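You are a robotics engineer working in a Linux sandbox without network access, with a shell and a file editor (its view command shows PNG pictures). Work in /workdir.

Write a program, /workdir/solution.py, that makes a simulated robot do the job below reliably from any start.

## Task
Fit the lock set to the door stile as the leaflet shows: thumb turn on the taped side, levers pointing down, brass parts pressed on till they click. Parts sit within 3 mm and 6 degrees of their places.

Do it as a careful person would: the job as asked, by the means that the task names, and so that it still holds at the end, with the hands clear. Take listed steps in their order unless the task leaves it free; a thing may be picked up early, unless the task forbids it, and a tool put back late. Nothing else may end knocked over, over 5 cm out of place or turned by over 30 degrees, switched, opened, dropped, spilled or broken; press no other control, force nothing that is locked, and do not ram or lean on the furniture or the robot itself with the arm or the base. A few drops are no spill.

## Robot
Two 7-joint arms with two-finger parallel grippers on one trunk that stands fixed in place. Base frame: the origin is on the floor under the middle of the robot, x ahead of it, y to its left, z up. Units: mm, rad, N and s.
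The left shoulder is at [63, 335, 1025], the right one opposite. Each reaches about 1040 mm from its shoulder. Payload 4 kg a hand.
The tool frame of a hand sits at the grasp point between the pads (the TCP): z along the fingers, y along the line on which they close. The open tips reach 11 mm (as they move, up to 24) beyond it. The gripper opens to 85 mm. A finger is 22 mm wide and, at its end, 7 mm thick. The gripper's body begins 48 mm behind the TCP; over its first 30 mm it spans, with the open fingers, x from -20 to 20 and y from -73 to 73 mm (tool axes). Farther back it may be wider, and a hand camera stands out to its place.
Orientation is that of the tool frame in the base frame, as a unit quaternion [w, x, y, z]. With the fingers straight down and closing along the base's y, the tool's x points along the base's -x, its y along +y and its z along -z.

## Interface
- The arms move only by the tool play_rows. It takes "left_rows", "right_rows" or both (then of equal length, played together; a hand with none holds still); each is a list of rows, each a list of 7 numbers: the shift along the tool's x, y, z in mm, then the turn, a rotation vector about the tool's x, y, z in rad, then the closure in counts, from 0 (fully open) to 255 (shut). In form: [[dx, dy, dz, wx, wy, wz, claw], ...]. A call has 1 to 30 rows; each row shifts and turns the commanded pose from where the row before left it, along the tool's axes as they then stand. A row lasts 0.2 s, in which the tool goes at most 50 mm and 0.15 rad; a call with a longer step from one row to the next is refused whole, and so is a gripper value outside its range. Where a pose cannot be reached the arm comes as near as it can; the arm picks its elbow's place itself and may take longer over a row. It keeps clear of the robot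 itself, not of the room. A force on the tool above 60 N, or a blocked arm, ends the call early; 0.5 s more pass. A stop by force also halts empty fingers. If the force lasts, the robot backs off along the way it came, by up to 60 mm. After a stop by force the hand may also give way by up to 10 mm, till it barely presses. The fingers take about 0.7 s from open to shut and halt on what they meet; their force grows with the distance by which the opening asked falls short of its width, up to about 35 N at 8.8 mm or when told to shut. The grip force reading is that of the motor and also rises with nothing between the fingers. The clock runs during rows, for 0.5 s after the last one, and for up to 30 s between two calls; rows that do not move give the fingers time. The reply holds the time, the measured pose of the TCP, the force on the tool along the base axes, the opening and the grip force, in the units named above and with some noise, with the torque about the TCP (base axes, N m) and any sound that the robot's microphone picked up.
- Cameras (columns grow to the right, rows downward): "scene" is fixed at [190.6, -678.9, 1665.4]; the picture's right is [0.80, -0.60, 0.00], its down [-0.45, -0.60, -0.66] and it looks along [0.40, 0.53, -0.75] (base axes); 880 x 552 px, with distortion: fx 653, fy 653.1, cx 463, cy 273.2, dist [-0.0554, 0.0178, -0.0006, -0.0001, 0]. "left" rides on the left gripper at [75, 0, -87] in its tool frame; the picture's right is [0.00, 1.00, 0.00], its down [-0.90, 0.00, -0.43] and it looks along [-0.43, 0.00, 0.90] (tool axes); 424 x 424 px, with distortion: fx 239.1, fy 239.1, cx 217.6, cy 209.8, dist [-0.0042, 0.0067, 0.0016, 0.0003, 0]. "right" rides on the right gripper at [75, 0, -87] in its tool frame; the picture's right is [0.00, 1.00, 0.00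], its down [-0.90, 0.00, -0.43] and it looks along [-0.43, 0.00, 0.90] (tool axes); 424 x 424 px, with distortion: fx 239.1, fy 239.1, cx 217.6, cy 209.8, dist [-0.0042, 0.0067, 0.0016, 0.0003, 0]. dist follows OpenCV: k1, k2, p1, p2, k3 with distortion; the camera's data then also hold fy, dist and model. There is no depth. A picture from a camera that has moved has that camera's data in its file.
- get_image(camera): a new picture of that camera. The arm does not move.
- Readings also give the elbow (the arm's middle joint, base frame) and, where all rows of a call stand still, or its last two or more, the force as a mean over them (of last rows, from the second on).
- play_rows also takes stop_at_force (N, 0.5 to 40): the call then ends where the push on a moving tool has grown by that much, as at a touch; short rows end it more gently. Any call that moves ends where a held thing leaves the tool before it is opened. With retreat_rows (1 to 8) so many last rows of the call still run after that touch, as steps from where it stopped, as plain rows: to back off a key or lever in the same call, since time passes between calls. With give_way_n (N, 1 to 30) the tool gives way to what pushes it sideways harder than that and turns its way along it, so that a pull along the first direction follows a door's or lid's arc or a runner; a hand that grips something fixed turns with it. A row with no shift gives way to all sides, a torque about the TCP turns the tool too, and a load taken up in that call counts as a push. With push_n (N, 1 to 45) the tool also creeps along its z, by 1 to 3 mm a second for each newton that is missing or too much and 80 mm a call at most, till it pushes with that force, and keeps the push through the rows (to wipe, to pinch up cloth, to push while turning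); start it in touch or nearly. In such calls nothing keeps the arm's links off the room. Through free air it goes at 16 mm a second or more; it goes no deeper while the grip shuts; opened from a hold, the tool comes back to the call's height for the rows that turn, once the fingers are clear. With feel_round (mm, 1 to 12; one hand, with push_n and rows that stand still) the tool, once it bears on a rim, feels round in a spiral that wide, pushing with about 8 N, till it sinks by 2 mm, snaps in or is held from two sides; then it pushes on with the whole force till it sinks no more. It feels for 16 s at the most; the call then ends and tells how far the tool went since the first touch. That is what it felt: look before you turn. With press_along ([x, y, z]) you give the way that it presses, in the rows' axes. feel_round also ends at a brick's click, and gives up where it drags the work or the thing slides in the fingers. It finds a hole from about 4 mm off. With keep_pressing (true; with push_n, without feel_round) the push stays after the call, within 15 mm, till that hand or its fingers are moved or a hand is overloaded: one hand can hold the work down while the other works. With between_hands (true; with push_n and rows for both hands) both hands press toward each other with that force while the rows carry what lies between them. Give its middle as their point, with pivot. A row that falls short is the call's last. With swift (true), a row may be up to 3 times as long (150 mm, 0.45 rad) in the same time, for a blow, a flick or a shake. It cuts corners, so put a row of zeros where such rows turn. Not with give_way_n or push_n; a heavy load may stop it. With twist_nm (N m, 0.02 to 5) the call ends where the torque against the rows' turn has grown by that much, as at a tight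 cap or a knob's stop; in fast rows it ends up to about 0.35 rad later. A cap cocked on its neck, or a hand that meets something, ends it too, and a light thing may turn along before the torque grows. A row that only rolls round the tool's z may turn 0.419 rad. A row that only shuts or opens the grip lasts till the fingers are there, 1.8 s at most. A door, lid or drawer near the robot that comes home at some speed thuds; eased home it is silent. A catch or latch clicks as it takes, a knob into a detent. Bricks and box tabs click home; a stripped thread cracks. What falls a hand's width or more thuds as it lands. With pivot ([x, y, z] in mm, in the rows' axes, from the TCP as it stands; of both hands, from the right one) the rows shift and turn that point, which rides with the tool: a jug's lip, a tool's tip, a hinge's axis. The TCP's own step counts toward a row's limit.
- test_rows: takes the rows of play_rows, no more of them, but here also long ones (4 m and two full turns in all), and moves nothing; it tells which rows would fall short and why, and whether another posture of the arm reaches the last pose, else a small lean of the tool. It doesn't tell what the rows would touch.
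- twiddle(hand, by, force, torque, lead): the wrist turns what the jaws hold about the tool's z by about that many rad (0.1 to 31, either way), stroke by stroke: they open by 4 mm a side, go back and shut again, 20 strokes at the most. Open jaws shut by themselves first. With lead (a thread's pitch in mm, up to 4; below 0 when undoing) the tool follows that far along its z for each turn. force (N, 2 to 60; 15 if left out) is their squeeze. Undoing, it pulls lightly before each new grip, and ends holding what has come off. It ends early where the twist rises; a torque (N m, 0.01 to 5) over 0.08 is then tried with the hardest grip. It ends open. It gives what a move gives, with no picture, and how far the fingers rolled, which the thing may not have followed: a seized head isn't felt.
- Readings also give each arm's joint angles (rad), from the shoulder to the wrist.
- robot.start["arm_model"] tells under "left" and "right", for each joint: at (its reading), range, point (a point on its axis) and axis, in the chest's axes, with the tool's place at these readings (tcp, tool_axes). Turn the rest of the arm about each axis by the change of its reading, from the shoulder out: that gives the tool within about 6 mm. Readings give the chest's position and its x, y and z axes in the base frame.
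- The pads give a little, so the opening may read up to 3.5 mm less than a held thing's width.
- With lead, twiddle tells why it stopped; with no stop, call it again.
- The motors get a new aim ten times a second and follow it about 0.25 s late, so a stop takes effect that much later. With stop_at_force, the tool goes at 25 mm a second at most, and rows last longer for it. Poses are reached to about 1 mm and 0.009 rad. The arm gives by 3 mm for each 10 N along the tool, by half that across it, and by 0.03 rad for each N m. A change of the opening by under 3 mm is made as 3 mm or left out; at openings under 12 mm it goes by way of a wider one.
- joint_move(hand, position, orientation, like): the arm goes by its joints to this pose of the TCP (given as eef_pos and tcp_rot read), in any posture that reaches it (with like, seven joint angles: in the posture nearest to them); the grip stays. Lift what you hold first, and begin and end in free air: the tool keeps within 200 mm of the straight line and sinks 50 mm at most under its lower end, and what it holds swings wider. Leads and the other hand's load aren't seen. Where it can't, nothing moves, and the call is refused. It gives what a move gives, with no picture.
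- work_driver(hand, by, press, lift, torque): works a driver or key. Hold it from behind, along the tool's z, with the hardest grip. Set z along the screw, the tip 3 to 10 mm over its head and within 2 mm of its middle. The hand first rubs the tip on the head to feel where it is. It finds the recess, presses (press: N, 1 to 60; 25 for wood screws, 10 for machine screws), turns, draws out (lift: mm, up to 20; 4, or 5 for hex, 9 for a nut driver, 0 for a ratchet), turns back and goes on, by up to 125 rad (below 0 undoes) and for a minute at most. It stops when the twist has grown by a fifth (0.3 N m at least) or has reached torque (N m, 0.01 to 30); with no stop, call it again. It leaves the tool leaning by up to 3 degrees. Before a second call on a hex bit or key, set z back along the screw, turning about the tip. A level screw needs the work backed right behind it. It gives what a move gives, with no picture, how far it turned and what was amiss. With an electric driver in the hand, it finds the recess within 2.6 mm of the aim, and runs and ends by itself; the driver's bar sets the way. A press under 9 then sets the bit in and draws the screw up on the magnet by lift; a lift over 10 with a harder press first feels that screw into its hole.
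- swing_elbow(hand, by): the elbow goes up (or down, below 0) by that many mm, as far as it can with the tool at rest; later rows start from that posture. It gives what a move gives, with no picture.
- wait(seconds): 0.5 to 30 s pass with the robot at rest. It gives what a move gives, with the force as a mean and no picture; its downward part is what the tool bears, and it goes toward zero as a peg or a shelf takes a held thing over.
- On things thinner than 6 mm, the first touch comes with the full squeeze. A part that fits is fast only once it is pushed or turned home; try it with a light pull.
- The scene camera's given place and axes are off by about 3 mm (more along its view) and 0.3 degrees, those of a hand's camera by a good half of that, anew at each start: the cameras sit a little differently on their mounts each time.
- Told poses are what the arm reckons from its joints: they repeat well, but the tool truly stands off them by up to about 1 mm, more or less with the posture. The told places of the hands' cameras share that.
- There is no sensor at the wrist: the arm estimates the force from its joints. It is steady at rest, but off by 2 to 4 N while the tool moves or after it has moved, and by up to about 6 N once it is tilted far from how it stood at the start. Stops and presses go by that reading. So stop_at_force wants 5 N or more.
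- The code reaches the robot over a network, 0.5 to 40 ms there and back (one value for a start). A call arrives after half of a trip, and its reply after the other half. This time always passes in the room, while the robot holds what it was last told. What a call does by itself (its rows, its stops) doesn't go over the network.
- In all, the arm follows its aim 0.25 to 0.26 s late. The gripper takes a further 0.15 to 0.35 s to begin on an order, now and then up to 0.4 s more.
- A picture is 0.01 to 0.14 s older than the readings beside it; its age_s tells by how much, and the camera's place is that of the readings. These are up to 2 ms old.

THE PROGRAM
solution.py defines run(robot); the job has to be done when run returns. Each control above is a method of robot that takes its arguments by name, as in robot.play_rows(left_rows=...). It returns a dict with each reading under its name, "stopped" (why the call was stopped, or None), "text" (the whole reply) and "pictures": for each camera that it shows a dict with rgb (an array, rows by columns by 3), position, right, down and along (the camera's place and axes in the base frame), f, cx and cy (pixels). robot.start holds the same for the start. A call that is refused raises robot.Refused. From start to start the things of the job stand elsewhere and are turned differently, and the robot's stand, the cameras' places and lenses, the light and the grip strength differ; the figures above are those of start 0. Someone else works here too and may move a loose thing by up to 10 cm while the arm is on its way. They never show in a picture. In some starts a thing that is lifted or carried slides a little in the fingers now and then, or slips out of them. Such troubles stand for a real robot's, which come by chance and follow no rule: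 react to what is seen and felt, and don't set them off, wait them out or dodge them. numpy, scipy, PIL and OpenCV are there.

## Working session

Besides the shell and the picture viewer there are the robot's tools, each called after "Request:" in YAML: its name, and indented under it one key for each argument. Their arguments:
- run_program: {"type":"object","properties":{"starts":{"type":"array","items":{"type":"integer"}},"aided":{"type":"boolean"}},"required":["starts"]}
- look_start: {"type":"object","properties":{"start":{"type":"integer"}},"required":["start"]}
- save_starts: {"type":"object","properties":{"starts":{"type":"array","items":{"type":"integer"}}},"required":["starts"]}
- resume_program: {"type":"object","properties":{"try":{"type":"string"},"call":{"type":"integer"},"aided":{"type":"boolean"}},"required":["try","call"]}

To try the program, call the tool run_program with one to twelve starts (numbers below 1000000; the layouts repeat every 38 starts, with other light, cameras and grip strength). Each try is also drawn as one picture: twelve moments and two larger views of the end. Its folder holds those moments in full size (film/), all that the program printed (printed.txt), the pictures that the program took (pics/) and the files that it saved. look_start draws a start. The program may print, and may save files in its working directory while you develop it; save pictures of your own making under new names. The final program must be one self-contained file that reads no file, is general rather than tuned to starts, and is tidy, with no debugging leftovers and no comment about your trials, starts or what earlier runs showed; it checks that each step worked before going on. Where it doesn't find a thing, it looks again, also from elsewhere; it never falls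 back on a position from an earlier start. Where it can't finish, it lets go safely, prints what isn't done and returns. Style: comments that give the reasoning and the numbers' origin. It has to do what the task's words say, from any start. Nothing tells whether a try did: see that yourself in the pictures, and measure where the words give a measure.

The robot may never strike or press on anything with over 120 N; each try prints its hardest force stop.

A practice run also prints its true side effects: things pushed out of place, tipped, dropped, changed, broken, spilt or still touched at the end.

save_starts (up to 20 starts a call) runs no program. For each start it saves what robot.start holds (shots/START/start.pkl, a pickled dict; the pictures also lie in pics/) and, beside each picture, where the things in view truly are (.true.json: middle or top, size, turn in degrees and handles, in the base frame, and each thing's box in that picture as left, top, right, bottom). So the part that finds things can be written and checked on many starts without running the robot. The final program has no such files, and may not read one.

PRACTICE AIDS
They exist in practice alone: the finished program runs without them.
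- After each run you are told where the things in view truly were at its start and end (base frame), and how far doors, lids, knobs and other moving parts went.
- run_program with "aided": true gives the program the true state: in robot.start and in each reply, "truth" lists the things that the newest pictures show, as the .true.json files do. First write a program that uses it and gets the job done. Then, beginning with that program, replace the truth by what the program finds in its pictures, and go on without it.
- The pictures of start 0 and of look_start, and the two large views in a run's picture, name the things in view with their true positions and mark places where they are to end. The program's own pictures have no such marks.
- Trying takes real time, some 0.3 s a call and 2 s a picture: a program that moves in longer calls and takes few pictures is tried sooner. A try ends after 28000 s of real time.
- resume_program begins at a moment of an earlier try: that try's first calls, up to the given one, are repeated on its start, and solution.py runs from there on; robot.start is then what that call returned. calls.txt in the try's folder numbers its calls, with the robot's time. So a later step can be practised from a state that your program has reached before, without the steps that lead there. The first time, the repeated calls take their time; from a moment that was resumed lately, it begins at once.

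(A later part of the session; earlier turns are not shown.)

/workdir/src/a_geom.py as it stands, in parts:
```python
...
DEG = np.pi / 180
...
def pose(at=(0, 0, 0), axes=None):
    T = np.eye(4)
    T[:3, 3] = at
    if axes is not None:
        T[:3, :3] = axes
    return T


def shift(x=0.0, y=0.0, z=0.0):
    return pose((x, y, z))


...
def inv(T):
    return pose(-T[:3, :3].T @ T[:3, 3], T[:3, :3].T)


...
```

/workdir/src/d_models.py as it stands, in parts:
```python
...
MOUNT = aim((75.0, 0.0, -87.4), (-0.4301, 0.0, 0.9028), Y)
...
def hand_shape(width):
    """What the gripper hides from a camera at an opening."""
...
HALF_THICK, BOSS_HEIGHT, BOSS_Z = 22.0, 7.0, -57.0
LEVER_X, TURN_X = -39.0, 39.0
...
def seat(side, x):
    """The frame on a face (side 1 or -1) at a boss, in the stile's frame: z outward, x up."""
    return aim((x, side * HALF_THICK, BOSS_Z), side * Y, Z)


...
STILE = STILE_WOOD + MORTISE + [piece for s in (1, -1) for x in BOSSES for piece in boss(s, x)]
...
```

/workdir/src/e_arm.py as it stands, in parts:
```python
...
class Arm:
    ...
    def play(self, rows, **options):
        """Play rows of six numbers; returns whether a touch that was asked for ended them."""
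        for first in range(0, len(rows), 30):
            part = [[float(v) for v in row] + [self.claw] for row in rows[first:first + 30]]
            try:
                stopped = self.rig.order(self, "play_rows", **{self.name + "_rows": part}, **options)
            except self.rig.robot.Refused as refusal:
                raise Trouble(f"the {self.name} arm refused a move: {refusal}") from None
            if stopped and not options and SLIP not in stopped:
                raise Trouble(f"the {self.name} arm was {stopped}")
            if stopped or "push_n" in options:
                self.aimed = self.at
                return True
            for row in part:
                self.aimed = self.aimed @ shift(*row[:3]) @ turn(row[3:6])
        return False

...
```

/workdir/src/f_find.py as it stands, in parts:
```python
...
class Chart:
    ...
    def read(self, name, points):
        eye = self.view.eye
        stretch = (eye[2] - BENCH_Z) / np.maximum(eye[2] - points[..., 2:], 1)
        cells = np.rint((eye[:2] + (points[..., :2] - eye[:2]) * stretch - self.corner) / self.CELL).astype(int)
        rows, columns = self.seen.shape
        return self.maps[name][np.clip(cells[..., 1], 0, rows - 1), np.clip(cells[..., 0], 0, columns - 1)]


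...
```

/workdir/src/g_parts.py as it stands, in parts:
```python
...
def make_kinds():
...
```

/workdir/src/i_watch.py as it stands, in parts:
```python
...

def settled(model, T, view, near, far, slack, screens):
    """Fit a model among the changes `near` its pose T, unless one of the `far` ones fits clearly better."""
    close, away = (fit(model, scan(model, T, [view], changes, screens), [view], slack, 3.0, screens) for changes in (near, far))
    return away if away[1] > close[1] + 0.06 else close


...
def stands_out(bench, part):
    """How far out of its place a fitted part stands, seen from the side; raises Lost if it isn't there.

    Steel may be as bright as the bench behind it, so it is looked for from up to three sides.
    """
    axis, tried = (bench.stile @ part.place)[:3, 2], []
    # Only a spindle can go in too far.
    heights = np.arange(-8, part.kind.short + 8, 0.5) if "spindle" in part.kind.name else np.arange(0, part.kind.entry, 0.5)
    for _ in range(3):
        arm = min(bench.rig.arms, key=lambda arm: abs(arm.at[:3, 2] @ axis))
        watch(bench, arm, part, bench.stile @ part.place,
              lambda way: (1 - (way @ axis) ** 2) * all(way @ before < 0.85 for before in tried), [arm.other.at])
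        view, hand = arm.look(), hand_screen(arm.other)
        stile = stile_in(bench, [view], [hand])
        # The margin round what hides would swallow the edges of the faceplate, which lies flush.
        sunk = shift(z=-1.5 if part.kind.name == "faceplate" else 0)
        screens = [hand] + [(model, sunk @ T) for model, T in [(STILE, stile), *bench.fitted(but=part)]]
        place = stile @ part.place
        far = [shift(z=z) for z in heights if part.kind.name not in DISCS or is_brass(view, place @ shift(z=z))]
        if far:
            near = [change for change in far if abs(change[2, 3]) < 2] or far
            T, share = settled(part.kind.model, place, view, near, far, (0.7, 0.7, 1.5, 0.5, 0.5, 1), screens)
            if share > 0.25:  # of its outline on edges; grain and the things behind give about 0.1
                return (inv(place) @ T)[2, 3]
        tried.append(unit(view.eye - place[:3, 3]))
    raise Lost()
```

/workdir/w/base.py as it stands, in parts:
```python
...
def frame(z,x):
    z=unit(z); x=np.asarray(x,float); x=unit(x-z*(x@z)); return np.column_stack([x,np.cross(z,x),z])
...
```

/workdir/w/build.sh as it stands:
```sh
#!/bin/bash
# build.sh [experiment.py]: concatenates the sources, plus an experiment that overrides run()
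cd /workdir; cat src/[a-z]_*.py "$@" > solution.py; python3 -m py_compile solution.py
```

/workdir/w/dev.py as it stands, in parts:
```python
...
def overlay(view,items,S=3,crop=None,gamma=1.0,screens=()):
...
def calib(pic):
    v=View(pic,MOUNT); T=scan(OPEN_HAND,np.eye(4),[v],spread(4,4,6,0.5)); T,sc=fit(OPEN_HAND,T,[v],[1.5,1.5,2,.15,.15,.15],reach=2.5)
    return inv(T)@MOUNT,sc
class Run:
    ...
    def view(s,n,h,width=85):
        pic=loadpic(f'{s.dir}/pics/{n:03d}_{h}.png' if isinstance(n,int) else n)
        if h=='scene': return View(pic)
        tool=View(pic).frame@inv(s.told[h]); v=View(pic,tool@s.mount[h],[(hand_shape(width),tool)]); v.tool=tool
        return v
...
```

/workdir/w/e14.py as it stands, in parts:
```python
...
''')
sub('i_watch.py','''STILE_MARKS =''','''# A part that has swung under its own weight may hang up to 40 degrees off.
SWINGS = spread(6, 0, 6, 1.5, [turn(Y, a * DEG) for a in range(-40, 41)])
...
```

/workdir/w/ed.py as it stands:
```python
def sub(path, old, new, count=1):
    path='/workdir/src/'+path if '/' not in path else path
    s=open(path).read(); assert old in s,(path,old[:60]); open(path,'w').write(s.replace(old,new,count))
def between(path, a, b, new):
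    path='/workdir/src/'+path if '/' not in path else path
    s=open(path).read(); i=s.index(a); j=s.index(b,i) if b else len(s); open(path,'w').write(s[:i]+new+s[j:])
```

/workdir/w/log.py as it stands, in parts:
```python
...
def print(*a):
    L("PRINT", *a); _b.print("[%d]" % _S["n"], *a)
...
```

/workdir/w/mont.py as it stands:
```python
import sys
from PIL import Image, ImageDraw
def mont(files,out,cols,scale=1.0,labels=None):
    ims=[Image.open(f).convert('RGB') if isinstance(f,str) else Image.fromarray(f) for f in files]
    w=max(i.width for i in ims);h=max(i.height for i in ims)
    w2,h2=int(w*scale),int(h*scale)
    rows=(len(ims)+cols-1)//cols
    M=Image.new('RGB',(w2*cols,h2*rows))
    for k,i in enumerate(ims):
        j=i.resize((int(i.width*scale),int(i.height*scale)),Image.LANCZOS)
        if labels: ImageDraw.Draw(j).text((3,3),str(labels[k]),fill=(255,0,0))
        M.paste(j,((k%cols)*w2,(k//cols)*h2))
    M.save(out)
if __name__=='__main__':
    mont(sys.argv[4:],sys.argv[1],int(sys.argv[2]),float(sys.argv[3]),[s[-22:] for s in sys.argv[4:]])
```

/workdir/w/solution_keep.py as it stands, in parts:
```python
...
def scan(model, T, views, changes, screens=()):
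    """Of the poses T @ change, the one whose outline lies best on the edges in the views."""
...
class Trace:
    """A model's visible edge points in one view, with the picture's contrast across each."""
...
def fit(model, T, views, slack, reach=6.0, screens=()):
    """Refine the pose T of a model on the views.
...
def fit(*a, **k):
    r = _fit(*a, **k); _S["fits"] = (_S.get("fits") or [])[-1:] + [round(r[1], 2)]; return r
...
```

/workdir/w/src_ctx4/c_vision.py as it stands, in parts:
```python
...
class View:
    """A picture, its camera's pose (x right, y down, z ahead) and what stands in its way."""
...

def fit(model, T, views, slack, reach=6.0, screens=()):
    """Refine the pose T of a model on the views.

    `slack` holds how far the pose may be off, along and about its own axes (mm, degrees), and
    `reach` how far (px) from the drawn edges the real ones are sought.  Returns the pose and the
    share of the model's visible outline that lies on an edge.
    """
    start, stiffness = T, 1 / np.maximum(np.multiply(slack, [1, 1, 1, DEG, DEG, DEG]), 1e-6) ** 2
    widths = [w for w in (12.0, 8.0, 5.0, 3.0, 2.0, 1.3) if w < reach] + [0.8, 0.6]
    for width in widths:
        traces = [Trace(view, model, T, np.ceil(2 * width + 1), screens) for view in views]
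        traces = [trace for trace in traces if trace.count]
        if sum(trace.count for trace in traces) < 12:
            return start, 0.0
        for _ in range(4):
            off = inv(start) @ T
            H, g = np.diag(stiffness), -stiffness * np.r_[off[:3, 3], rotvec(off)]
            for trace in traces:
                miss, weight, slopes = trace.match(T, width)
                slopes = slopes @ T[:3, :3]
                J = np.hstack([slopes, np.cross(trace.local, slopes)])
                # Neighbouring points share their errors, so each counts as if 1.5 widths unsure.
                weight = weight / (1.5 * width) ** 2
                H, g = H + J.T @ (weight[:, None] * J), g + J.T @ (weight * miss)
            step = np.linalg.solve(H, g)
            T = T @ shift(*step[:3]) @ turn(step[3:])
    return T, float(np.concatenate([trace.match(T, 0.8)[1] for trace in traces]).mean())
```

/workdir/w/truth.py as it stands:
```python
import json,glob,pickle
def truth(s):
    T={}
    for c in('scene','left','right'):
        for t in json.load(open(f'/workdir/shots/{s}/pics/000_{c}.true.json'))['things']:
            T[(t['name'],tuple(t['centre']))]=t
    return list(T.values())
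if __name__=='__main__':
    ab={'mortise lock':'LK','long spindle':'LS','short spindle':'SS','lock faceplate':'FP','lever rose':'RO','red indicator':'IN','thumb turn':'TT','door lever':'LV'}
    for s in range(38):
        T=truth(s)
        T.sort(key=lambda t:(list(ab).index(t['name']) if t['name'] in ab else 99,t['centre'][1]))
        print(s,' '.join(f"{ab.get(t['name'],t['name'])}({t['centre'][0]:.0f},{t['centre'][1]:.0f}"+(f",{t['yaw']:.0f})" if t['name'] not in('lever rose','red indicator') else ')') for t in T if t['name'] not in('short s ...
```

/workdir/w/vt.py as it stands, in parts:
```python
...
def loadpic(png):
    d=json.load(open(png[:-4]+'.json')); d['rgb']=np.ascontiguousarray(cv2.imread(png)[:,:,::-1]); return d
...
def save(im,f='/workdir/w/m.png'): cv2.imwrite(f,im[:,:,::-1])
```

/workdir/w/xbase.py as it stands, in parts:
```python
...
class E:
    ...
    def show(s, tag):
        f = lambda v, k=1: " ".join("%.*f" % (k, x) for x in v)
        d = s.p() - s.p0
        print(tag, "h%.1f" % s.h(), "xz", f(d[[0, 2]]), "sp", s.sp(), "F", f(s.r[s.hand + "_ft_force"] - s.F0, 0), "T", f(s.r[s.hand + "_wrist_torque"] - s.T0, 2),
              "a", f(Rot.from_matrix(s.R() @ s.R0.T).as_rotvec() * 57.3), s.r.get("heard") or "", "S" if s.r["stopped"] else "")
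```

```bash
cd /workdir; cat src/h_bench.py; grep -n "spindle" -i src/d_models.py src/g_parts.py | head -30
```

```text
# ---------------------------------------------------------------------------
# Keeping track of what is where.
# ---------------------------------------------------------------------------

# Points on the bench (stile's frame) to look at: the two sides first, then what those views miss.
LOOKOUTS = [(0, 240), (0, -240), (-170, 70), (-170, -70), (190, 130), (150, -110), (-110, 440), (-110, -440),
            (190, 400), (120, -400)]


def look_down(arm, point, distance, screens, steepness=90):
    """A view of a point on the bench, from as near that angle (degrees) as the arm comfortably gets."""
    eyes = [(rise, eye) for rise, eye in eyes_round(point, distance, (90, 78, 66, 54))
            if not any(hidden(model, T, eye, point[None] + 10 * Z, grow=15)[0] for model, T in screens)]
    arm.face(point, [(0.03 * abs(steepness - rise) + (steepness < 90) * arm.rig.chance.uniform(), eye) for rise, eye in eyes])
    return arm.look()


class Bench:
    def __init__(self, rig):
        self.rig, self.room = rig, rig.room
        kinds = make_kinds()
        self.parts = [Part(kinds[name]) for name in [*kinds, "rose", "lever"]]
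        self.stile = self.taped = self.leaflet = None

    def all(self, name):
        return [part for part in self.parts if part.kind.name == name]

    def fitted(self, but=None):
        return [(part.kind.model, self.stile @ part.place) for part in self.parts if part.place is not None and part is not but]

    def screens(self, but=None):
        """What may hide the bench."""
        return [(STILE + BRACKETS, self.stile)] + self.fitted(but) + ([] if self.leaflet is None else [(LEAFLET, self.leaflet)])

    def chart(self, view):
        return Chart(view, self.stile, self.screens())

    def lay(self, part, lie, spot):
        """Note that a part lies at a spot."""
        part.lie, part.at, part.last = lie, spot @ lie.T, spot[:3, 3]
        self.room.put(part, part.kind.model, part.at)
        if lie is self.all("lock")[0].kind.lies[0]:
            self.room.put("holder", HOLDER, spot)

    def forget(self, part):
        part.at = None
        self.room.remove(part)

    def refute(self, part):
        """Note that a sighting came to nothing: from afar, a wooden stand may pass for a part."""
        part.refuted.append(part.last)
        self.forget(part)

    def fix(self, part, place):
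        """Note that a part is at its place (stile's frame)."""
        part.arm, part.place, part.last = None, place, apply(self.stile, place[:3, 3])
        self.room.put(part, part.kind.model, self.stile @ place)

    def unfix(self, part):
        part.place, part.disturbed, part.misses = None, True, 0
        part.clicked = part.pressed = part.done = False
        self.room.remove(part)

    def missing(self):
        return [part for part in self.parts if part.at is None and part.arm is None and part.place is None]

    def locate_stile(self, views):
        """Find the stile roughly in the first views, and then exactly in two close ones, which are returned.

        The right pose has over a third of its outline on edges from afar, and over half from near.
        """
        self.stile, share = find_stile(views)
        for arm in self.rig.arms * 2:
            if share > 0.33:
                self.room.put("fixed", STILE + BRACKETS + WALLS, self.stile)
                views = [self.look_out(x, y) for x, y in LOOKOUTS[:2]]
                near = scan(STILE, self.stile, views, spread(16, 16, 0, 2, [turn(Z, a * DEG) for a in range(-3, 4)]))
                self.stile, share = fit(STILE, near, views, (3, 3, 0.3, 0.05, 0.05, 2), reach=4)
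                if share > 0.45:
                    return views
            # Look again, straight down on this arm's half of the space before the robot.
            self.stile, share = find_stile([look_down(arm, np.array([580, 100 * arm.side - 80, BENCH_Z]), 520, [])])
            arm.park()
        raise Trouble("the stile wasn't found")

    def survey(self):
        """Find the stile, its tape, the leaflet and the parts."""
        pictures = self.rig.reading["pictures"]
        for arm in self.rig.arms:
            arm.calibrate(pictures[arm.name])
        # Until the bench has been seen, the hands stay above the tallest thing on it, the leaflet.
        self.room.put("unseen", [Box((250, 2000), (-2000, 2000), (0, 1010))], np.eye(4))
        self.room.put("bench", [Box((-2000, 2000), (-2000, 2000), (0, BENCH_Z))], np.eye(4))
        views = self.locate_stile([View(pictures["scene"])] + [arm.view(pictures[arm.name]) for arm in self.rig.arms])
        self.room.put("fixed", STILE + BRACKETS + WALLS, self.stile)
        self.room.top = apply(self.stile, (BENCH.low + BENCH.high) / 2)[:2], (BENCH.high - BENCH.low)[:2] / 2
        self.leaflet = find_leaflet([self.chart(view) for view in views + [View(self.rig.picture("scene"))]], self.stile)
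        if self.leaflet is not None:
            self.room.put("leaflet", LEAFLET, self.leaflet)
        self.room.remove("unseen")
        self.taped = taped_side(itertools.chain(views, (self.look_out(x, y, 420) for x, y in LOOKOUTS[2:4])), self.stile)
        self.spot(self.missing(), [self.chart(view) for view in views])
        self.search(self.missing(), LOOKOUTS[2:])

    def look_out(self, x, y, distance=520, steepness=90):
        arm = self.rig.arm(y)
        if np.linalg.norm(arm.other.at[:2, 3] - apply(self.stile, (x, y, 0))[:2]) < 300:
            arm.other.park()
        return look_down(arm, apply(self.stile, (x, y, -180)), distance, self.screens(), steepness)

    def search(self, parts, lookouts, steepness=90):
        """Look from place after place till the parts are found."""
        for x, y in lookouts:
            parts = [part for part in parts if part.at is None]
            if not parts:
                return
            try:
                self.spot(parts, [self.chart(self.look_out(x, y, 420, steepness))])
            except Trouble:
                continue

    def find(self, part):
        """Look for a lost part, first where it was last, and then all over again aslant, out of the glare."""
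        lookouts, part.disturbed = LOOKOUTS, True
        if part.last is not None:
            last = np.clip(apply(inv(self.stile), part.last)[:2], (-200, -600), (250, 600))
            last[1] = np.copysign(max(abs(last[1]), 70), last[1])  # beside the stile, not on it
            self.search([part], [last])
            lookouts = [last] + sorted(LOOKOUTS, key=lambda point: np.linalg.norm(point - last))
        self.search([part], lookouts, 66)
        if part.at is None:
            part.refuted.clear()  # with nothing better in sight, they get another chance
            self.search([part], lookouts)
        if part.at is None:
            raise Trouble("it wasn't found")

    def is_taken(self, lie, spot, but):
        """Whether another part is known to lie there."""
        probes = apply(spot, lie.inner) - 2 * Z
        return any(hidden(part.kind.model, part.at, 1e6 * Z, probes * (1, 1, 0) + BENCH_Z * Z, grow=2).mean() > 0.3
                   for part in self.parts if part.at is not None and part is not but and part.kind.grips and but.kind.grips)

    def spot(self, parts, charts):
        """Give places to those of the parts that the charts show, the surest sightings first.

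        False sightings score about a quarter less than true ones; that much is taken off for each
        one refuted nearby.
        """
        sightings = []
        for kind in {part.kind.name: part.kind for part in parts}.values():
            alike = [part for part in parts if part.kind is kind]
            for lie, chart in itertools.product(dict.fromkeys(lie for part in alike for lie in part.lies), charts):
                for guess in lie.guesses(chart, 4):
                    spot, score = lie.measure(chart, guess, lie.twins)
                    score *= 0.75 ** sum(np.linalg.norm(spot[:3, 3] - place) < 60 for part in alike for place in part.refuted)
                    if score > kind.least:
                        doubt = 0.7 if lie.stand and any(part.doubted for part in alike) else 1
                        sightings.append((score * lie.odds(chart, spot) * doubt, spot, kind, lie))
        parts = list(parts)
        for _, spot, kind, lie in sorted(sightings, key=lambda sighting: -sighting[0]):
            part = next((part for part in parts if part.kind is kind), None)
            if part and not self.is_taken(lie, spot, part):
                self.lay(part, lie, spot)
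                parts.remove(part)

    def refresh(self, view, wanted, anew):
        """Measure the parts that a close view shows; any may have been moved meanwhile.

        With `anew`, the wanted part's way of lying is decided afresh, as it is seen better now.
        Without, the fingers are about to hide it, and a poorer score will do.
        """
        chart, moved = self.chart(view), []
        for part in self.parts:
            if part.at is not None and (part is wanted or part.lie.shown(chart, part.spot) > 0.8):
                twins = part.lie.twins if anew and part is wanted else (0,)
                spot, score = part.lie.measure(chart, part.spot, twins)
                unsure = anew and part is wanted and (part.disturbed or part.doubted) and part.lie in part.lies
                if score > part.kind.least * (1 if anew else 0.7) and not unsure:
                    self.lay(part, part.lie, spot)
                else:
                    moved.append(part)
        if wanted in moved:
            self.forget(wanted)
            wanted.disturbed = True
        self.spot(moved, [chart])

    def gauge(self, part, views):
        """Find how high each end of a fallen spindle lies, as it may lean on the rest.

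        It has been measured in the first view, so its ends lie on two of that view's rays.
        """
        model, eye = part.kind.model, views[0].eye
        rays = apply(part.at, model[0].high[2] * np.array([-Z, Z])) - eye
        changes = []
        for heights in itertools.product(BENCH_Z + np.arange(3, RAIL_TOP + 15, 1.5), repeat=2):
            a, b = eye + rays * ((heights - eye[2]) / rays[:, 2])[:, None]
            changes.append(inv(part.at) @ aim((a + b) / 2, b - a, part.at[:3, 0]))
        at = fit(model, scan(model, part.at, views, changes), views, (1.5, 1.5, 3, 2, 2, 0.1), reach=3)[0]
        spot = pose((*at[:2, 3], BENCH_Z)) @ turn(Z, yaw_of(part.spot))
        self.lay(part, Lie(model, inv(spot) @ at, stand=RAIL_TOP), spot)

    def free_spots(self, part, lie, side):
        """Spots on one side where a part could lie with room round it, by places, the easiest for both arms first."""
        places = apply(self.stile, level_grid(np.arange(-150, 150, 35), side * np.arange(105, 421, 35), -180).reshape(-1, 3))
        places[:, 2] = BENCH_Z
        for place in places[np.argsort(cdist(places, [arm.shoulder for arm in self.rig.arms]).max(1))]:
            spots = np.array([pose(place) @ roll for roll in rolls(12)])
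            balls = np.array([placed(spot @ lie.T, part.kind.balls) for spot in spots])
            yield spots[(self.room.gap(balls, skip=[part, "bench"]) > 20) & on_bench(self.stile, balls[..., :3], 25).all(1)]
src/d_models.py:108:# The rest for the faceplate and the spindles, and the lock's holder: origins on the bench.
src/d_models.py:121:# Spindles: origin in the middle, z along them.
src/d_models.py:122:LONG_SPINDLE = [Box((-4, 4), (-4, 4), (-52.5, 52.5))]
src/d_models.py:123:SHORT_SPINDLE = [Box((-3, 3), (-3, 3), (-36.5, 36.5))]
src/g_parts.py:107:def spindle_kind(name, model, half, thickness, short):
src/g_parts.py:190:        spindle_kind("long spindle", LONG_SPINDLE, 54, 8, short=5),
src/g_parts.py:191:        spindle_kind("short spindle", SHORT_SPINDLE, 38, 6, short=14),
```

Request:
save_starts:
  starts: [616]

```text
shots/616: start.pkl, pics/000_scene.true.json, pics/000_right.true.json, pics/000_left.true.json
```

```bash
cd /workdir; sed -n 95,130p src/g_parts.py; sed -n 1,60p src/d_models.py | grep -n "STILE\|HALF\|seat" ; grep -n "def seat" -A8 src/d_models.py; ls runs | tail -40 | tr '\n' ' '; ls shots | tr '\n' ' '
```

```text
    def brought(self, place, height):
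        """The hand's aim that brings it to a height over its place, by what the arm is measured to lack."""
        return pose((height - self.off(place)[2]) * place[:3, 2]) @ self.arm.aimed


RAIL_TOP = 20.0
UPSIDE_DOWN = turn(X, np.pi)
# Finger tips on the stile's top, 6 mm to either side of the faceplate and between latch and bolt.
ASTRIDE = buttons((-2.5, 0, 1), 36, [Y])


def spindle_kind(name, model, half, thickness, short):
    """Held at its outer end by a hand that leans outward; between the rails the fingers go deep."""
    lying = [aim((0, 0, z + thickness / 2), X, Z) for z in (RAIL_TOP, 0)]
    return Kind(name, model, [Lie(model, lying[0], 2, stand=RAIL_TOP, wood=0.9)], [Lie(model, lying[1], 2, askew=5.0)],
                pinches((-8, 0, half - 2), -X, -Y, thickness, (30, 45), final=True)
                + pinches((1 - thickness / 2, 0, half - 7), -X, -Y, thickness, (20, 30), 0.6, final=True),
                [roll @ flip for roll in rolls(4) for flip in (np.eye(4), UPSIDE_DOWN)],
                entry=HALF_THICK + BOSS_HEIGHT + half + 5, short=short, buttons=buttons((0, 0, half)), clicks=False, least=0.55)


def tipped(model, radius, rim_height, top_radius, top_height, roll=0.0):
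    """A disc with a knob that lies on its side, on the disc's front edge and the knob's end."""
    slant = np.arctan2(radius - top_radius, top_height - rim_height)
    T = turn(Y, np.pi / 2 + slant) @ shift(-radius, 0, -rim_height) @ turn(Z, roll)
    return Lie(model, T, askew=3.0)


def rim_pinches(radius, across):
    """Grips on the rim of a disc that lies face down or on its side."""
    downs = [side * np.cross(across, Z) for side in (1, -1)]
    return (pinches((0, 0, 8), Z, across, 2 * radius, (0, 15, -15))
            + [grip for down in downs for grip in pinches(6 * down + 4 * Z, down, across, 2 * radius)])


5:BENCH_Z, STILE_TOP = 740.0, 920.0
84:def seat(side, x):
85-    """The frame on a face (side 1 or -1) at a boss, in the stile's frame: z outward, x up."""
86-    return aim((x, side * HALF_THICK, BOSS_Z), side * Y, Z)
87-
88-
89-def boss(side, x):
90-    radius, bore = BOSSES[x]
91-    foot, face = apply(seat(side, x), [(0, 0, 0), (0, 0, BOSS_HEIGHT)])
92-    return [Rod(foot, face, radius, rims=(1,)), Ring(face, Y, bore)]
061_start589 061_start590 061_start591 061_start592 062_start593 062_start594 062_start595 062_start596 062_start597 062_start598 062_start599 062_start600 062_start601 062_start602 062_start603 062_start604 063_start605 063_start606 063_start607 063_start608 063_start609 063_start610 063_start611 063_start612 064_start606 064_start607 064_start610 064_start611 065_start613 065_start614 065_start615 065_start616 065_start617 065_start618 065_start619 065_start620 065_start621 065_start622 065_start623 065_start624 0 1 10 11 12 13 14 15 16 17 18 19 2 20 21 22 23 24 25 26 27 28 29 3 30 31 32 33 34 35 36 37 4 5 6 616 7 8 9 
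```

```bash
cd /workdir/w; cat > t616.py <<'E'
from dev import *
r=Run('065_start616')
kinds=make_kinds(); k=kinds['short spindle']
S0=pose((670,50,920))
pl=seat(-1,TURN_X)@shift(z=-HALF_THICK)
ims=[]
for n in (146,150,154):
    v=r.view(n,'left')
    lock=[(kinds['lock'].model,S0@shift(z=-3))]
    S,sh=fit(STILE,S0,[v],(2,2,2,.1,.1,.5),reach=5,screens=lock)
    screens=[(STILE,S)]+lock
    place=S@pl
    far=[shift(z=z) for z in np.arange(-8,k.short+8,.5)]
    near=[c for c in far if abs(c[2,3])<2]
    for ch in (near,far):
        T,share=fit(k.model,scan(k.model,place,[v],ch,screens),[v],(0.7,0.7,1.5,.5,.5,1),3.0,screens)
        print(n,S[:3,3],round(sh,2),(inv(place)@T)[:3,3],round(share,2),Trace(v,k.model,T,3,screens).count, v.eye-place[:3,3])
    im=overlay(v,[(k.model,place)],S=8,crop=25,screens=screens)
    ims.append(cv2.resize(im,(500,int(500*im.shape[0]/im.shape[1]))))
H=max(i.shape[0] for i in ims)
from PIL import Image
Image.fromarray(np.hstack([np.pad(i,((0,H-i.shape[0]),(0,0),(0,0))) for i in ims])).save('/tmp/m.png')
E
OMP_NUM_THREADS=1 python t616.py
```

```text
146 [668.7   50.17 920.07] 0.67 [ 0.02 -0.06  1.16] 0.24 15 [-115.82    0.22  203.34]
146 [668.7   50.17 920.07] 0.67 [ 0.02 -0.06  1.16] 0.24 15 [-115.82    0.22  203.34]
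150 [671.18  49.43 920.19] 0.59 [0. 0. 1.] 0.0 8 [  2.    61.83 227.97]
150 [671.18  49.43 920.19] 0.59 [0. 0. 1.] 0.0 8 [  2.    61.83 227.97]
154 [670.95  49.1  919.62] 0.61 [ 0.  -0.   1.5] 0.0 11 [-188.16   79.14  117.69]
154 [670.95  49.1  919.62] 0.61 [-0.  -0.  11.5] 0.0 0 [-188.16   79.14  117.69]
```

View /tmp/m.png

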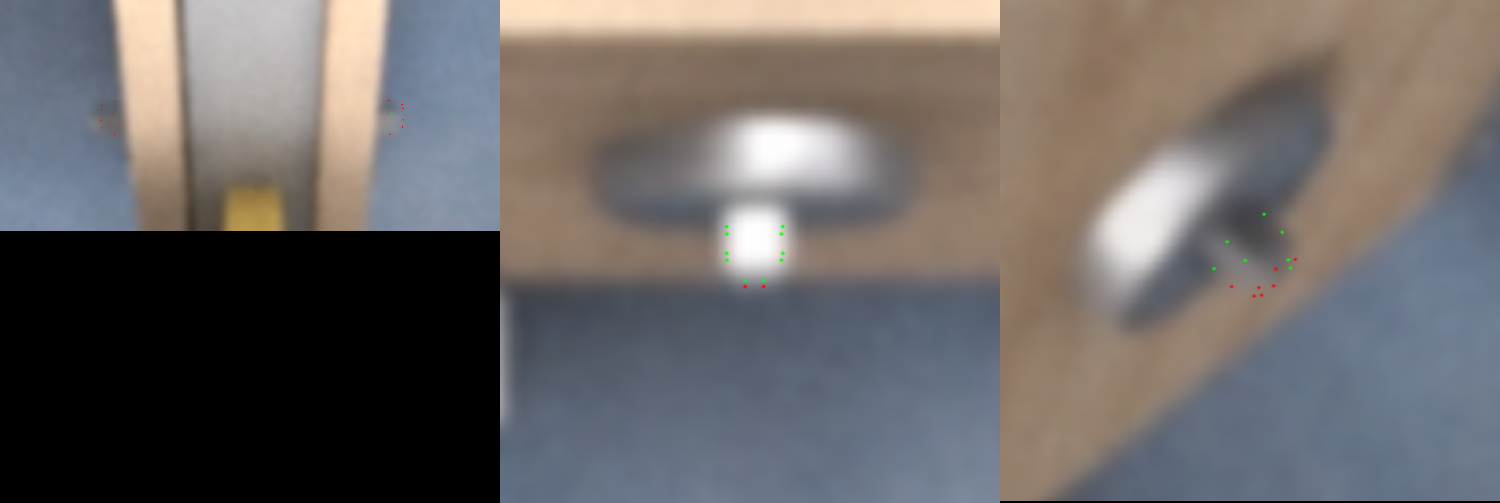

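```bash
cd /workdir/w; grep -n "MOUNT" ../src/*.py | head; sed -n 60,108p ../src/d_models.py; ls ../runs/065_start613 ../runs/065_start613/pics | head -20; cat ../runs/065_start616/pics/146_left.json | head -c 900; grep -n "def face" -A32 ../src/e_arm.py; grep -n "def eyes_round" -A12 ../src/*.py
```

```text
../src/d_models.py:8:MOUNT = aim((75.0, 0.0, -87.4), (-0.4301, 0.0, 0.9028), Y)
../src/e_arm.py:486:        views = [View(picture, MOUNT)]
../src/e_arm.py:488:        self.mount = inv(fit(OPEN_HAND, T, views, (1.5, 1.5, 2, 0.15, 0.15, 0.15), reach=2.5)[0]) @ MOUNT
../src/i_plan.py:23:    return 6.0 * (unit(T[:3, :3] @ (HOVER * Z - MOUNT[:3, 3]))[2] > -np.cos(58 * DEG))
        balls += [(0, side * 58, -68 - 0.2 * width, 14), (0, side * 28, -80, 20), (57, side * 30, -158, 26)]
    return np.vstack([balls, WRIST_BALLS])


def hand_balls(width):
    return np.vstack([finger_balls(width), palm_balls(width)])


# The stile: origin in the middle of its top, x away from the taped end, y to the robot's left.
HALF_THICK, BOSS_HEIGHT, BOSS_Z = 22.0, 7.0, -57.0
LEVER_X, TURN_X = -39.0, 39.0
BOSSES = {LEVER_X: (21.5, 6.8), TURN_X: (16.5, 4.9)}  # radius and bore radius
STILE_WOOD = [Box((-130, 130), (-22, 22), (-180, -6), drawn=False),
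              window((-130, 130), (-22, 22), 0), window((-90.6, 90.6), (-12.5, 12.5), 0),
              Path((-124, -22, -105), (-124, -22, 0), (-124, -4, 0), (-98, -4, 0), (-98, -22, 0),
                   (-98, -22, -105), (-124, -22, -105))]
for _side in (1, -1):
    STILE_WOOD += [Box((-130, 130), (_side * 12.5, _side * 22), (-7, 0), drawn=False),
                   Box((_side * 90.6, _side * 130), (-22, 22), (-7, 0), drawn=False),
                   Path((-130, _side * 22, 0), (-130, _side * 22, -180)),
                   Path((130, _side * 22, 0), (130, _side * 22, -180))]
MORTISE = [window((-62.4, 62.4), (-7.8, 7.8), -6)]


def seat(side, x):
    """The frame on a face (side 1 or -1) at a boss, in the stile's frame: z outward, x up."""
    return aim((x, side * HALF_THICK, BOSS_Z), side * Y, Z)


def boss(side, x):
    radius, bore = BOSSES[x]
    foot, face = apply(seat(side, x), [(0, 0, 0), (0, 0, BOSS_HEIGHT)])
    return [Rod(foot, face, radius, rims=(1,)), Ring(face, Y, bore)]


STILE = STILE_WOOD + MORTISE + [piece for s in (1, -1) for x in BOSSES for piece in boss(s, x)]

BENCH = Box((-250, 450), (-675, 675), (-220, -180))
# The wall to the right of the bench, and the one behind it with the bench's back board.
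WALLS = [Box((-1000, 600), (-900, -700), (-900, 900)), Box((470, 600), (-900, 900), (-900, 900)),
         Box((430, 470), (-675, 675), (-180, -90))]
BRACKETS = [Box((x - 21, x + 21), ys, zs) for x in (-100, 100)
            for ys, zs in (((-47, 47), (-180, -175)), ((-25, 25), (-180, -143)))]

# The leaflet: origin under the middle of its lower edge, x toward its easel.
SHEET_FRAME = turn(Y, 32 * DEG)
LEAFLET = [Box((0, 2), (-212, 212), (0, 305), SHEET_FRAME), Box((0, 300), (-212, 212), (0, 2), drawn=False)]

# The rest for the faceplate and the spindles, and the lock's holder: origins on the bench.
../runs/065_start613:
calls.txt
film
film.png
pics
printed.txt
solution.py

../runs/065_start613/pics:
000_left.json
000_left.png
000_right.json
000_right.png
000_scene.json
000_scene.png
004_left.json
004_left.png
008_right.json
008_right.png
009_scene.json
{"position": [593.8, 50.0, 1066.0], "right": [0.0011, 1.0, -0.0001], "down": [0.7744, -0.0007, 0.6327], "along": [0.6327, -0.0007, -0.7745], "f": 239.1, "cx": 217.6, "cy": 209.8, "fy": 239.1, "dist": [-0.0042, 0.0067, 0.0016, 0.0003, 0], "model": "radial", "age_s": 0.03}509:    def face(self, point, eyes, avoid=np.zeros((0, 4))):
510-        """Aim the camera at a point from the best of some eyes (cost, place) that the arm comfortably gets to."""
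511-        self.withdraw()
512-        self.open_to(OPEN)
513-        surround, options = np.vstack([self.surround(), avoid]), []
514-        for cost, eye in sorted(eyes, key=lambda item: item[0]):
515-            if cheapest(options) and cheapest(options)[0] < cost + 0.7:
516-                break
517-            for roll in rolls(8):
518-                # Tipped by 9 degrees, since the fingers fill the bottom of the picture.
519-                T = aim(eye, point - eye, Y) @ roll @ turn(X, -9 * DEG) @ inv(self.mount)
520-                room = min(self.rig.room.gap(placed(T, OPEN_BALLS)), between(placed(T, OPEN_BALLS), surround))
521-                if room > 35:
522-                    goals = self.postures(T)
523-                    costs = self.awkwardness(goals, [T], surround) + 0.1 * np.abs(goals - self.joints).sum(1)
524-                    options.append((cost + costs.min(initial=np.inf) + self.across(T) + max(70 - room, 0) / 40, T))
525-        if not cheapest(options):
526-            raise Trouble(f"the {self.name} arm can't look at {np.round(point)}")
527-        self.travel(cheapest(options)[1])
528-
529-
530-class Rig:
531-    """The robot with its newest readings."""
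532-
533-    def __init__(self, robot):
534-        self.robot, self.reading = robot, robot.start
535-        self.arms = Arm(self, "left"), Arm(self, "right")
536-        self.room = Room()
537-        self.heard, self.sounds = [], []
538-        self.chance = np.random.default_rng(0)
539-
540-    def arm(self, side):
541-        return self.arms[0 if side > 0 else 1]
../src/e_arm.py:27:def eyes_round(point, distance, rises):
../src/e_arm.py-28-    """Places at a distance from a point: at each rise (degrees) a ring of them, about 25 degrees apart."""
../src/e_arm.py-29-    return [(rise, point + distance * apply(roll @ turn(Y, -rise * DEG), X))
../src/e_arm.py-30-            for rise in rises for roll in rolls(max(1, 4 * round(4 * np.cos(rise * DEG) + 0.4)))]
../src/e_arm.py-31-
../src/e_arm.py-32-
../src/e_arm.py-33-def placed(T, balls):
../src/e_arm.py-34-    return np.column_stack([apply(T, balls[:, :3]), balls[:, 3]])
../src/e_arm.py-35-
../src/e_arm.py-36-
../src/e_arm.py-37-def between(balls, others):
../src/e_arm.py-38-    """The least gap from each set of balls (..., n, 4) to other balls (m, 4)."""
../src/e_arm.py-39-    gaps = (cdist(balls[..., :3].reshape(-1, 3), others[:, :3]) - others[:, 3]).min(1)
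```

```bash
cd /workdir/w; cat > tsp.py <<'E'
from dev import *
import re
src=open('/workdir/src/c_vision.py').read()
kinds=make_kinds()
def fit2(model,T,views,slack,reach,screens,least):
    g=dict(globals()); s=src[src.index('def fit('):].replace('< 12',f'< {least}')
    exec(s,g); return g['fit'](model,T,views,slack,reach,screens)
runs=sorted(d for p in sys.argv[1:] for d in glob.glob(f'/workdir/runs/{p}*'))
for d in runs:
    fs=sorted(f for f in glob.glob(d+'/pics/*.json') if 'scene' not in f and 'true' not in f)
    if not os.path.exists(d+'/pics/000_left.png'): continue
    J=[(f,json.load(open(f))) for f in fs]
    mount={h:calib(loadpic(f'{d}/pics/000_{h}.png'))[0] for h in('left','right')}
    for name,dx,R in (('short spindle',39,236.5),('long spindle',-39,252.5)):
      k=kinds[name]; R=200+np.ptp(k.balls[:,:3],axis=0).max()/2
      for f,j in J:
        for X_ in (470,520,570,620,670,720):
          for Y_ in (-150,-100,-50,0,50,100,150):
            P=np.array([X_+dx,Y_,863.]); e=np.array(j['position']); w=P-e; L=np.linalg.norm(w)
            if min(abs(L-R),abs(L-R-90))>4: continue
            a=np.array([w@j['right'],w@j['down'],w@j['along']])
            if abs(a[0])>5 or abs(a[1]+a[2]*np.tan(9*DEG))>5 or a[2]<0: continue
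            h='left' if 'left' in os.path.basename(f) else 'right'
            pic=loadpic(f.replace('.json','.png'))
            tool=View(pic).frame@inv(MOUNT); v=View(pic,tool@mount[h],[(hand_shape(85),tool)])
            S0=pose((X_,Y_,920)); lock=[(kinds['lock'].model,S0@shift(z=-3))]
            S,sh=fit(STILE,S0,[v],(2,2,2,.1,.1,.5),reach=5,screens=lock)
            screens=[(STILE,S)]+lock; place=S@seat(-1,dx)@shift(z=-HALF_THICK)
            far=[shift(z=z) for z in np.arange(-8,k.short+8,.5)]; near=[c for c in far if abs(c[2,3])<2]
            o=''
            for ch in (near,far):
                T,share=fit2(k.model,scan(k.model,place,[v],ch,screens),[v],(0.7,0.7,1.5,.5,.5,1),3.0,screens,6)
                o+=f' | z {(inv(place)@T)[2,3]:5.1f} sh {share:.2f} n {Trace(v,k.model,T,3,screens).count:2d}'
            print(os.path.basename(d),name[:5],os.path.basename(f)[:5],np.round(-w),f'{sh:.2f}',o,flush=True)
E
(OMP_NUM_THREADS=1 timeout 200 python tsp.py 065 061 > /tmp/a.txt 2>&1 &  OMP_NUM_THREADS=1 timeout 200 python tsp.py 059 062 > /tmp/b.txt 2>&1; wait); grep -h short /tmp/a.txt /tmp/b.txt | cut -c5-; echo; grep -h "long" /tmp/a.txt /tmp/b.txt | awk '{print $(NF-9), $(NF-7)}' | tr '\n' ';'
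```

```text
start581 short 151_l [-117.    1.  205.] 0.77  | z  -1.0 sh 0.37 n 14 | z  -1.0 sh 0.37 n 14
start582 short 139_l [-118.    3.  202.] 0.81  | z   0.5 sh 0.45 n 14 | z   0.5 sh 0.45 n 14
start584 short 229_l [-116.   -0.  207.] 0.82  | z   0.8 sh 0.52 n 14 | z   0.8 sh 0.52 n 14
start585 short 251_l [-119.    2.  203.] 0.75  | z  -0.5 sh 0.27 n 14 | z  -0.5 sh 0.27 n 14
start586 short 193_l [-120.   -1.  208.] 0.81  | z   1.4 sh 0.44 n 15 | z   1.4 sh 0.44 n 15
start587 short 236_l [-121.   -1.  202.] 0.71  | z   1.0 sh 0.15 n 15 | z  -6.0 sh 0.05 n 13
start587 short 239_l [ 63.  -1. 226.] 0.53  | z   1.0 sh 0.62 n 14 | z   1.0 sh 0.62 n 14
start588 short 150_l [-119.    3.  204.] 0.80  | z   1.1 sh 0.33 n 15 | z   1.1 sh 0.33 n 15
start589 short 259_r [-119.    2.  204.] 0.78  | z  -1.3 sh 0.40 n 13 | z  -1.3 sh 0.40 n 13
start590 short 224_l [-118.   -4.  204.] 0.67  | z   1.2 sh 0.29 n 15 | z   1.2 sh 0.29 n 15
start591 short 157_l [-117.    4.  205.] 0.75  | z  -0.6 sh 0.31 n 14 | z  -0.6 sh 0.31 n 14
start613 short 164_l [-119.   -0.  205.] 0.83  | z  -0.1 sh 0.40 n 14 | z  -0.1 sh 0.40 n 14
start613 short 440_r [  -1. -228.   75.] 0.24  | z   2.2 sh 0.17 n 18 | z   2.9 sh 0.15 n 18
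start614 short 227_l [ -2.  -0. 236.] 0.64  | z   0.9 sh 0.86 n 12 | z   0.9 sh 0.86 n 12
start614 short 414_r [   0. -223.   84.] 0.18  | z  -0.2 sh 0.15 n 12 | z   7.6 sh 0.19 n 21
start615 short 192_l [-118.   -1.  208.] 0.76  | z  -0.4 sh 0.43 n 14 | z  -0.4 sh 0.43 n 14
start616 short 146_l [-115.   -0.  203.] 0.67  | z   1.2 sh 0.24 n 15 | z   1.2 sh 0.24 n 15
start616 short 150_l [  4.  62. 226.] 0.59  | z   1.1 sh 0.82 n  8 | z   1.1 sh 0.82 n  8
start616 short 154_l [-185.   78.  118.] 0.61  | z   0.8 sh 0.35 n 14 | z  11.5 sh 0.00 n  0
start618 short 273_l [-117.    1.  203.] 0.81  | z   1.5 sh 0.37 n 15 | z   1.5 sh 0.37 n 15
start619 short 142_l [-118.    1.  206.] 0.77  | z   0.2 sh 0.39 n 14 | z   0.2 sh 0.39 n 14
start620 short 151_l [-116.   -2.  204.] 0.80  | z   0.7 sh 0.45 n 13 | z   0.7 sh 0.45 n 13
start621 short 156_l [-114.    3.  204.] 0.78  | z   1.4 sh 0.47 n 16 | z   1.4 sh 0.47 n 16
start622 short 271_l [-117.    4.  210.] 0.78  | z  -0.2 sh 0.36 n 14 | z  -0.2 sh 0.36 n 14
start623 short 238_l [-117.   -2.  205.] 0.67  | z   0.5 sh 0.17 n 14 | z  19.5 sh 0.06 n 28
start623 short 241_l [ 60.   1. 228.] 0.52  | z  -0.2 sh 0.56 n 14 | z  -0.2 sh 0.56 n 14
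start624 short 143_l [-117.   -1.  204.] 0.75  | z   1.5 sh 0.40 n 15 | z   1.5 sh 0.40 n 15
start568 short 241_l [-119.    1.  205.] 0.76  | z   0.6 sh 0.39 n 14 | z   0.6 sh 0.39 n 14
start569 short 158_l [-118.    1.  206.] 0.77  | z   0.7 sh 0.43 n 14 | z   0.7 sh 0.43 n 14
start570 short 222_l [-121.    2.  206.] 0.80  | z   1.5 sh 0.39 n 15 | z   1.5 sh 0.39 n 15
start571 short 144_l [-118.   -0.  206.] 0.82  | z   1.3 sh 0.42 n 15 | z   1.3 sh 0.42 n 15
start572 short 274_l [-120.   -2.  205.] 0.75  | z  -0.5 sh 0.43 n 14 | z  -0.5 sh 0.43 n 14
start575 short 171_l [-116.   -2.  203.] 0.78  | z   0.7 sh 0.36 n 13 | z   0.7 sh 0.36 n 13
start576 short 234_l [  2.  -2. 238.] 0.67  | z  -0.0 sh 0.89 n 12 | z  -0.0 sh 0.89 n 12
start577 short 168_l [-118.    1.  206.] 0.71  | z   0.0 sh 0.36 n 14 | z   0.0 sh 0.36 n 14
start578 short 159_l [-117.    3.  205.] 0.73  | z   0.7 sh 0.30 n 14 | z   0.7 sh 0.30 n 14
start579 short 249_l [-118.   -0.  204.] 0.78  | z   0.4 sh 0.41 n 14 | z   0.4 sh 0.41 n 14
start580 short 231_l [-121.    1.  207.] 0.83  | z   1.3 sh 0.32 n 15 | z   1.3 sh 0.32 n 15
start596 short 191_l [-122.   -3.  205.] 0.72  | z  -1.6 sh 0.38 n 15 | z  -1.6 sh 0.38 n 15
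start597 short 173_l [-118.   -1.  209.] 0.73  | z   1.1 sh 0.37 n 15 | z   1.1 sh 0.37 n 15
start599 short 265_l [-118.    2.  207.] 0.79  | z   1.2 sh 0.28 n 15 | z   1.2 sh 0.28 n 15
start600 short 262_l [-119.    1.  207.] 0.81  | z  -0.3 sh 0.44 n 14 | z  -0.3 sh 0.44 n 14
start601 short 271_l [-117.   -2.  207.] 0.79  | z  -1.0 sh 0.21 n 15 | z  -1.0 sh 0.21 n 15
start601 short 275_l [ 59.  -0. 230.] 0.67  | z   0.1 sh 0.68 n 14 | z   0.1 sh 0.68 n 14
start602 short 185_l [-115.   -4.  207.] 0.77  | z   1.3 sh 0.32 n 15 | z   1.3 sh 0.32 n 15
start604 short 172_l [-119.    2.  205.] 0.68  | z   0.8 sh 0.26 n 14 | z   0.8 sh 0.26 n 14

0.70 42;0.74 42;0.74 41;0.62 41;0.67 41;0.69 24;0.59 43;0.05 26;0.78 26;0.71 43;0.68 42;0.11 19;0.68 41;0.69 40;0.67 41;0.69 40;0.70 43;0.80 27;0.75 27;0.73 27;0.72 42;0.76 27;0.75 42;0.66 42;0.89 26;0.88 28;0.67 41;0.64 43;0.50 42;0.64 41;0.72 41;0.83 27;0.69 43;0.64 42;0.71 41;0.73 24;0.73 41;0.79 30;0.63 41;0.74 43;0.65 43;0.83 25;0.88 27;0.67 41;0.92 27;0.77 24;0.71 42;0.79 24;0.75 43;0.62 24;0.62 42;0.67 40;0.74 43;0.78 27;0.72 41;0.84 27;0.64 42;0.65 42;0.66 42;
```

```bash
cd /workdir; grep -rl "long spindle middle" runs 2>/dev/null | head -3; tail -75 runs/065_start620/calls.txt | tr '\n' ';' | sed 's/play_rows/pr/g'
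```

```text
657 1031.2 s get_image;658 1034.1 s pr;659 1035.4 s pr;660 1036.3 s pr;661 1036.3 s get_image;662 1038.2 s pr;663 1041.1 s pr;664 1041.8 s pr;665 1043.1 s pr;666 1044.0 s pr;667 1045.6 s pr;668 1047.5 s pr;669 1052.7 s joint_move;670 1054.4 s pr;671 1061.8 s joint_move;672 1062.7 s pr;673 1062.7 s get_image;674 1064.6 s pr;675 1065.5 s pr;676 1068.6 s pr;677 1069.3 s pr;678 1070.3 s pr;679 1071.4 s pr;680 1072.3 s pr;681 1073.4 s pr;682 1075.1 s pr;683 1082.0 s joint_move;684 1089.5 s joint_move;685 1090.5 s pr;686 1090.5 s get_image;687 1091.2 s pr;688 1092.8 s pr;689 1097.1 s joint_move;690 1101.0 s joint_move;691 1102.2 s joint_move;692 1102.9 s pr;693 1103.8 s pr;694 1103.8 s get_image;695 1104.8 s pr;696 1104.8 s get_image;697 1106.2 s pr;698 1107.1 s pr;699 1107.1 s get_image;700 1108.1 s pr;701 1108.1 s get_image;702 1109.1 s pr;703 1110.0 s pr;704 1110.9 s pr;705 1111.8 s pr;706 1112.7 s pr;707 1113.6 s pr;708 1114.5 s pr;709 1115.4 s pr;710 1116.3 s pr;711 1117.5 s pr;712 1119.4 s pr;713 1120.7 s pr;714 1121.6 s pr;715 1122.7 s pr;716 1123.6 s pr;717 1124.3 s pr;718 1125.2 s pr;719 1126.5 s pr;720 1127.7 s pr;721 1129.2 s pr;722 1131.4 s pr;723 1134.3 s pr;724 1136.3 s pr;725 1138.6 s pr;726 1140.8 s joint_move;727 1141.8 s pr;728 1141.8 s get_image;729 1146.2 s joint_move;730 1148.2 s joint_move;731 1154.0 s joint_move;
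```

```bash
cd /workdir/w; cat > e15.py <<'E'
from ed import sub
sub('c_vision.py','''def fit(model, T, views, slack, reach=6.0, screens=()):''','''def fit(model, T, views, slack, reach=6.0, screens=(), least=12):''')
sub('c_vision.py','''    share of the model's visible outline that lies on an edge.
    """''','''    share of the model's visible outline that lies on an edge; that is 0 if under `least` points show.
    """''')
sub('c_vision.py','''for trace in traces) < 12:''','''for trace in traces) < least:''')
sub('i_watch.py','''def settled(model, T, view, near, far, slack, screens):
    """Fit a model among the changes `near` its pose T, unless one of the `far` ones fits clearly better."""
    close, away = (fit(model, scan(model, T, [view], changes, screens), [view], slack, 3.0, screens) for changes in (near, far))
''','''def settled(model, T, view, near, far, slack, screens, least=12):
    """Fit a model among the changes `near` its pose T, unless one of the `far` ones fits clearly better."""
    close, away = (fit(model, scan(model, T, [view], changes, screens), [view], slack, 3.0, screens, least)
                   for changes in (near, far))
''')
sub('i_watch.py','''            T, share = settled(part.kind.model, place, view, near, far, (0.7, 0.7, 1.5, 0.5, 0.5, 1), screens)
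''','''            # One end of the short spindle, 6 by 7 mm, gives no more than about 8 points.
            T, share = settled(part.kind.model, place, view, near, far, (0.7, 0.7, 1.5, 0.5, 0.5, 1), screens, least=6)
''')
E
cp -r ../src ../src_bak15; cp ../solution.py solution_065.py; python e15.py; ./build.sh; diff ../solution.py solution_065.py
```

```text
342c342
< def fit(model, T, views, slack, reach=6.0, screens=(), least=12):
---
> def fit(model, T, views, slack, reach=6.0, screens=()):
347c347
<     share of the model's visible outline that lies on an edge; that is 0 if under `least` points show.
---
>     share of the model's visible outline that lies on an edge.
354c354
<         if sum(trace.count for trace in traces) < least:
---
>         if sum(trace.count for trace in traces) < 12:
1955c1955
< def settled(model, T, view, near, far, slack, screens, least=12):
---
> def settled(model, T, view, near, far, slack, screens):
1957,1958c1957
<     close, away = (fit(model, scan(model, T, [view], changes, screens), [view], slack, 3.0, screens, least)
<                    for changes in (near, far))
---
>     close, away = (fit(model, scan(model, T, [view], changes, screens), [view], slack, 3.0, screens) for changes in (near, far))
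2011,2012c2010
<             # One end of the short spindle, 6 by 7 mm, gives no more than about 8 points.
<             T, share = settled(part.kind.model, place, view, near, far, (0.7, 0.7, 1.5, 0.5, 0.5, 1), screens, least=6)
---
>             T, share = settled(part.kind.model, place, view, near, far, (0.7, 0.7, 1.5, 0.5, 0.5, 1), screens)
```

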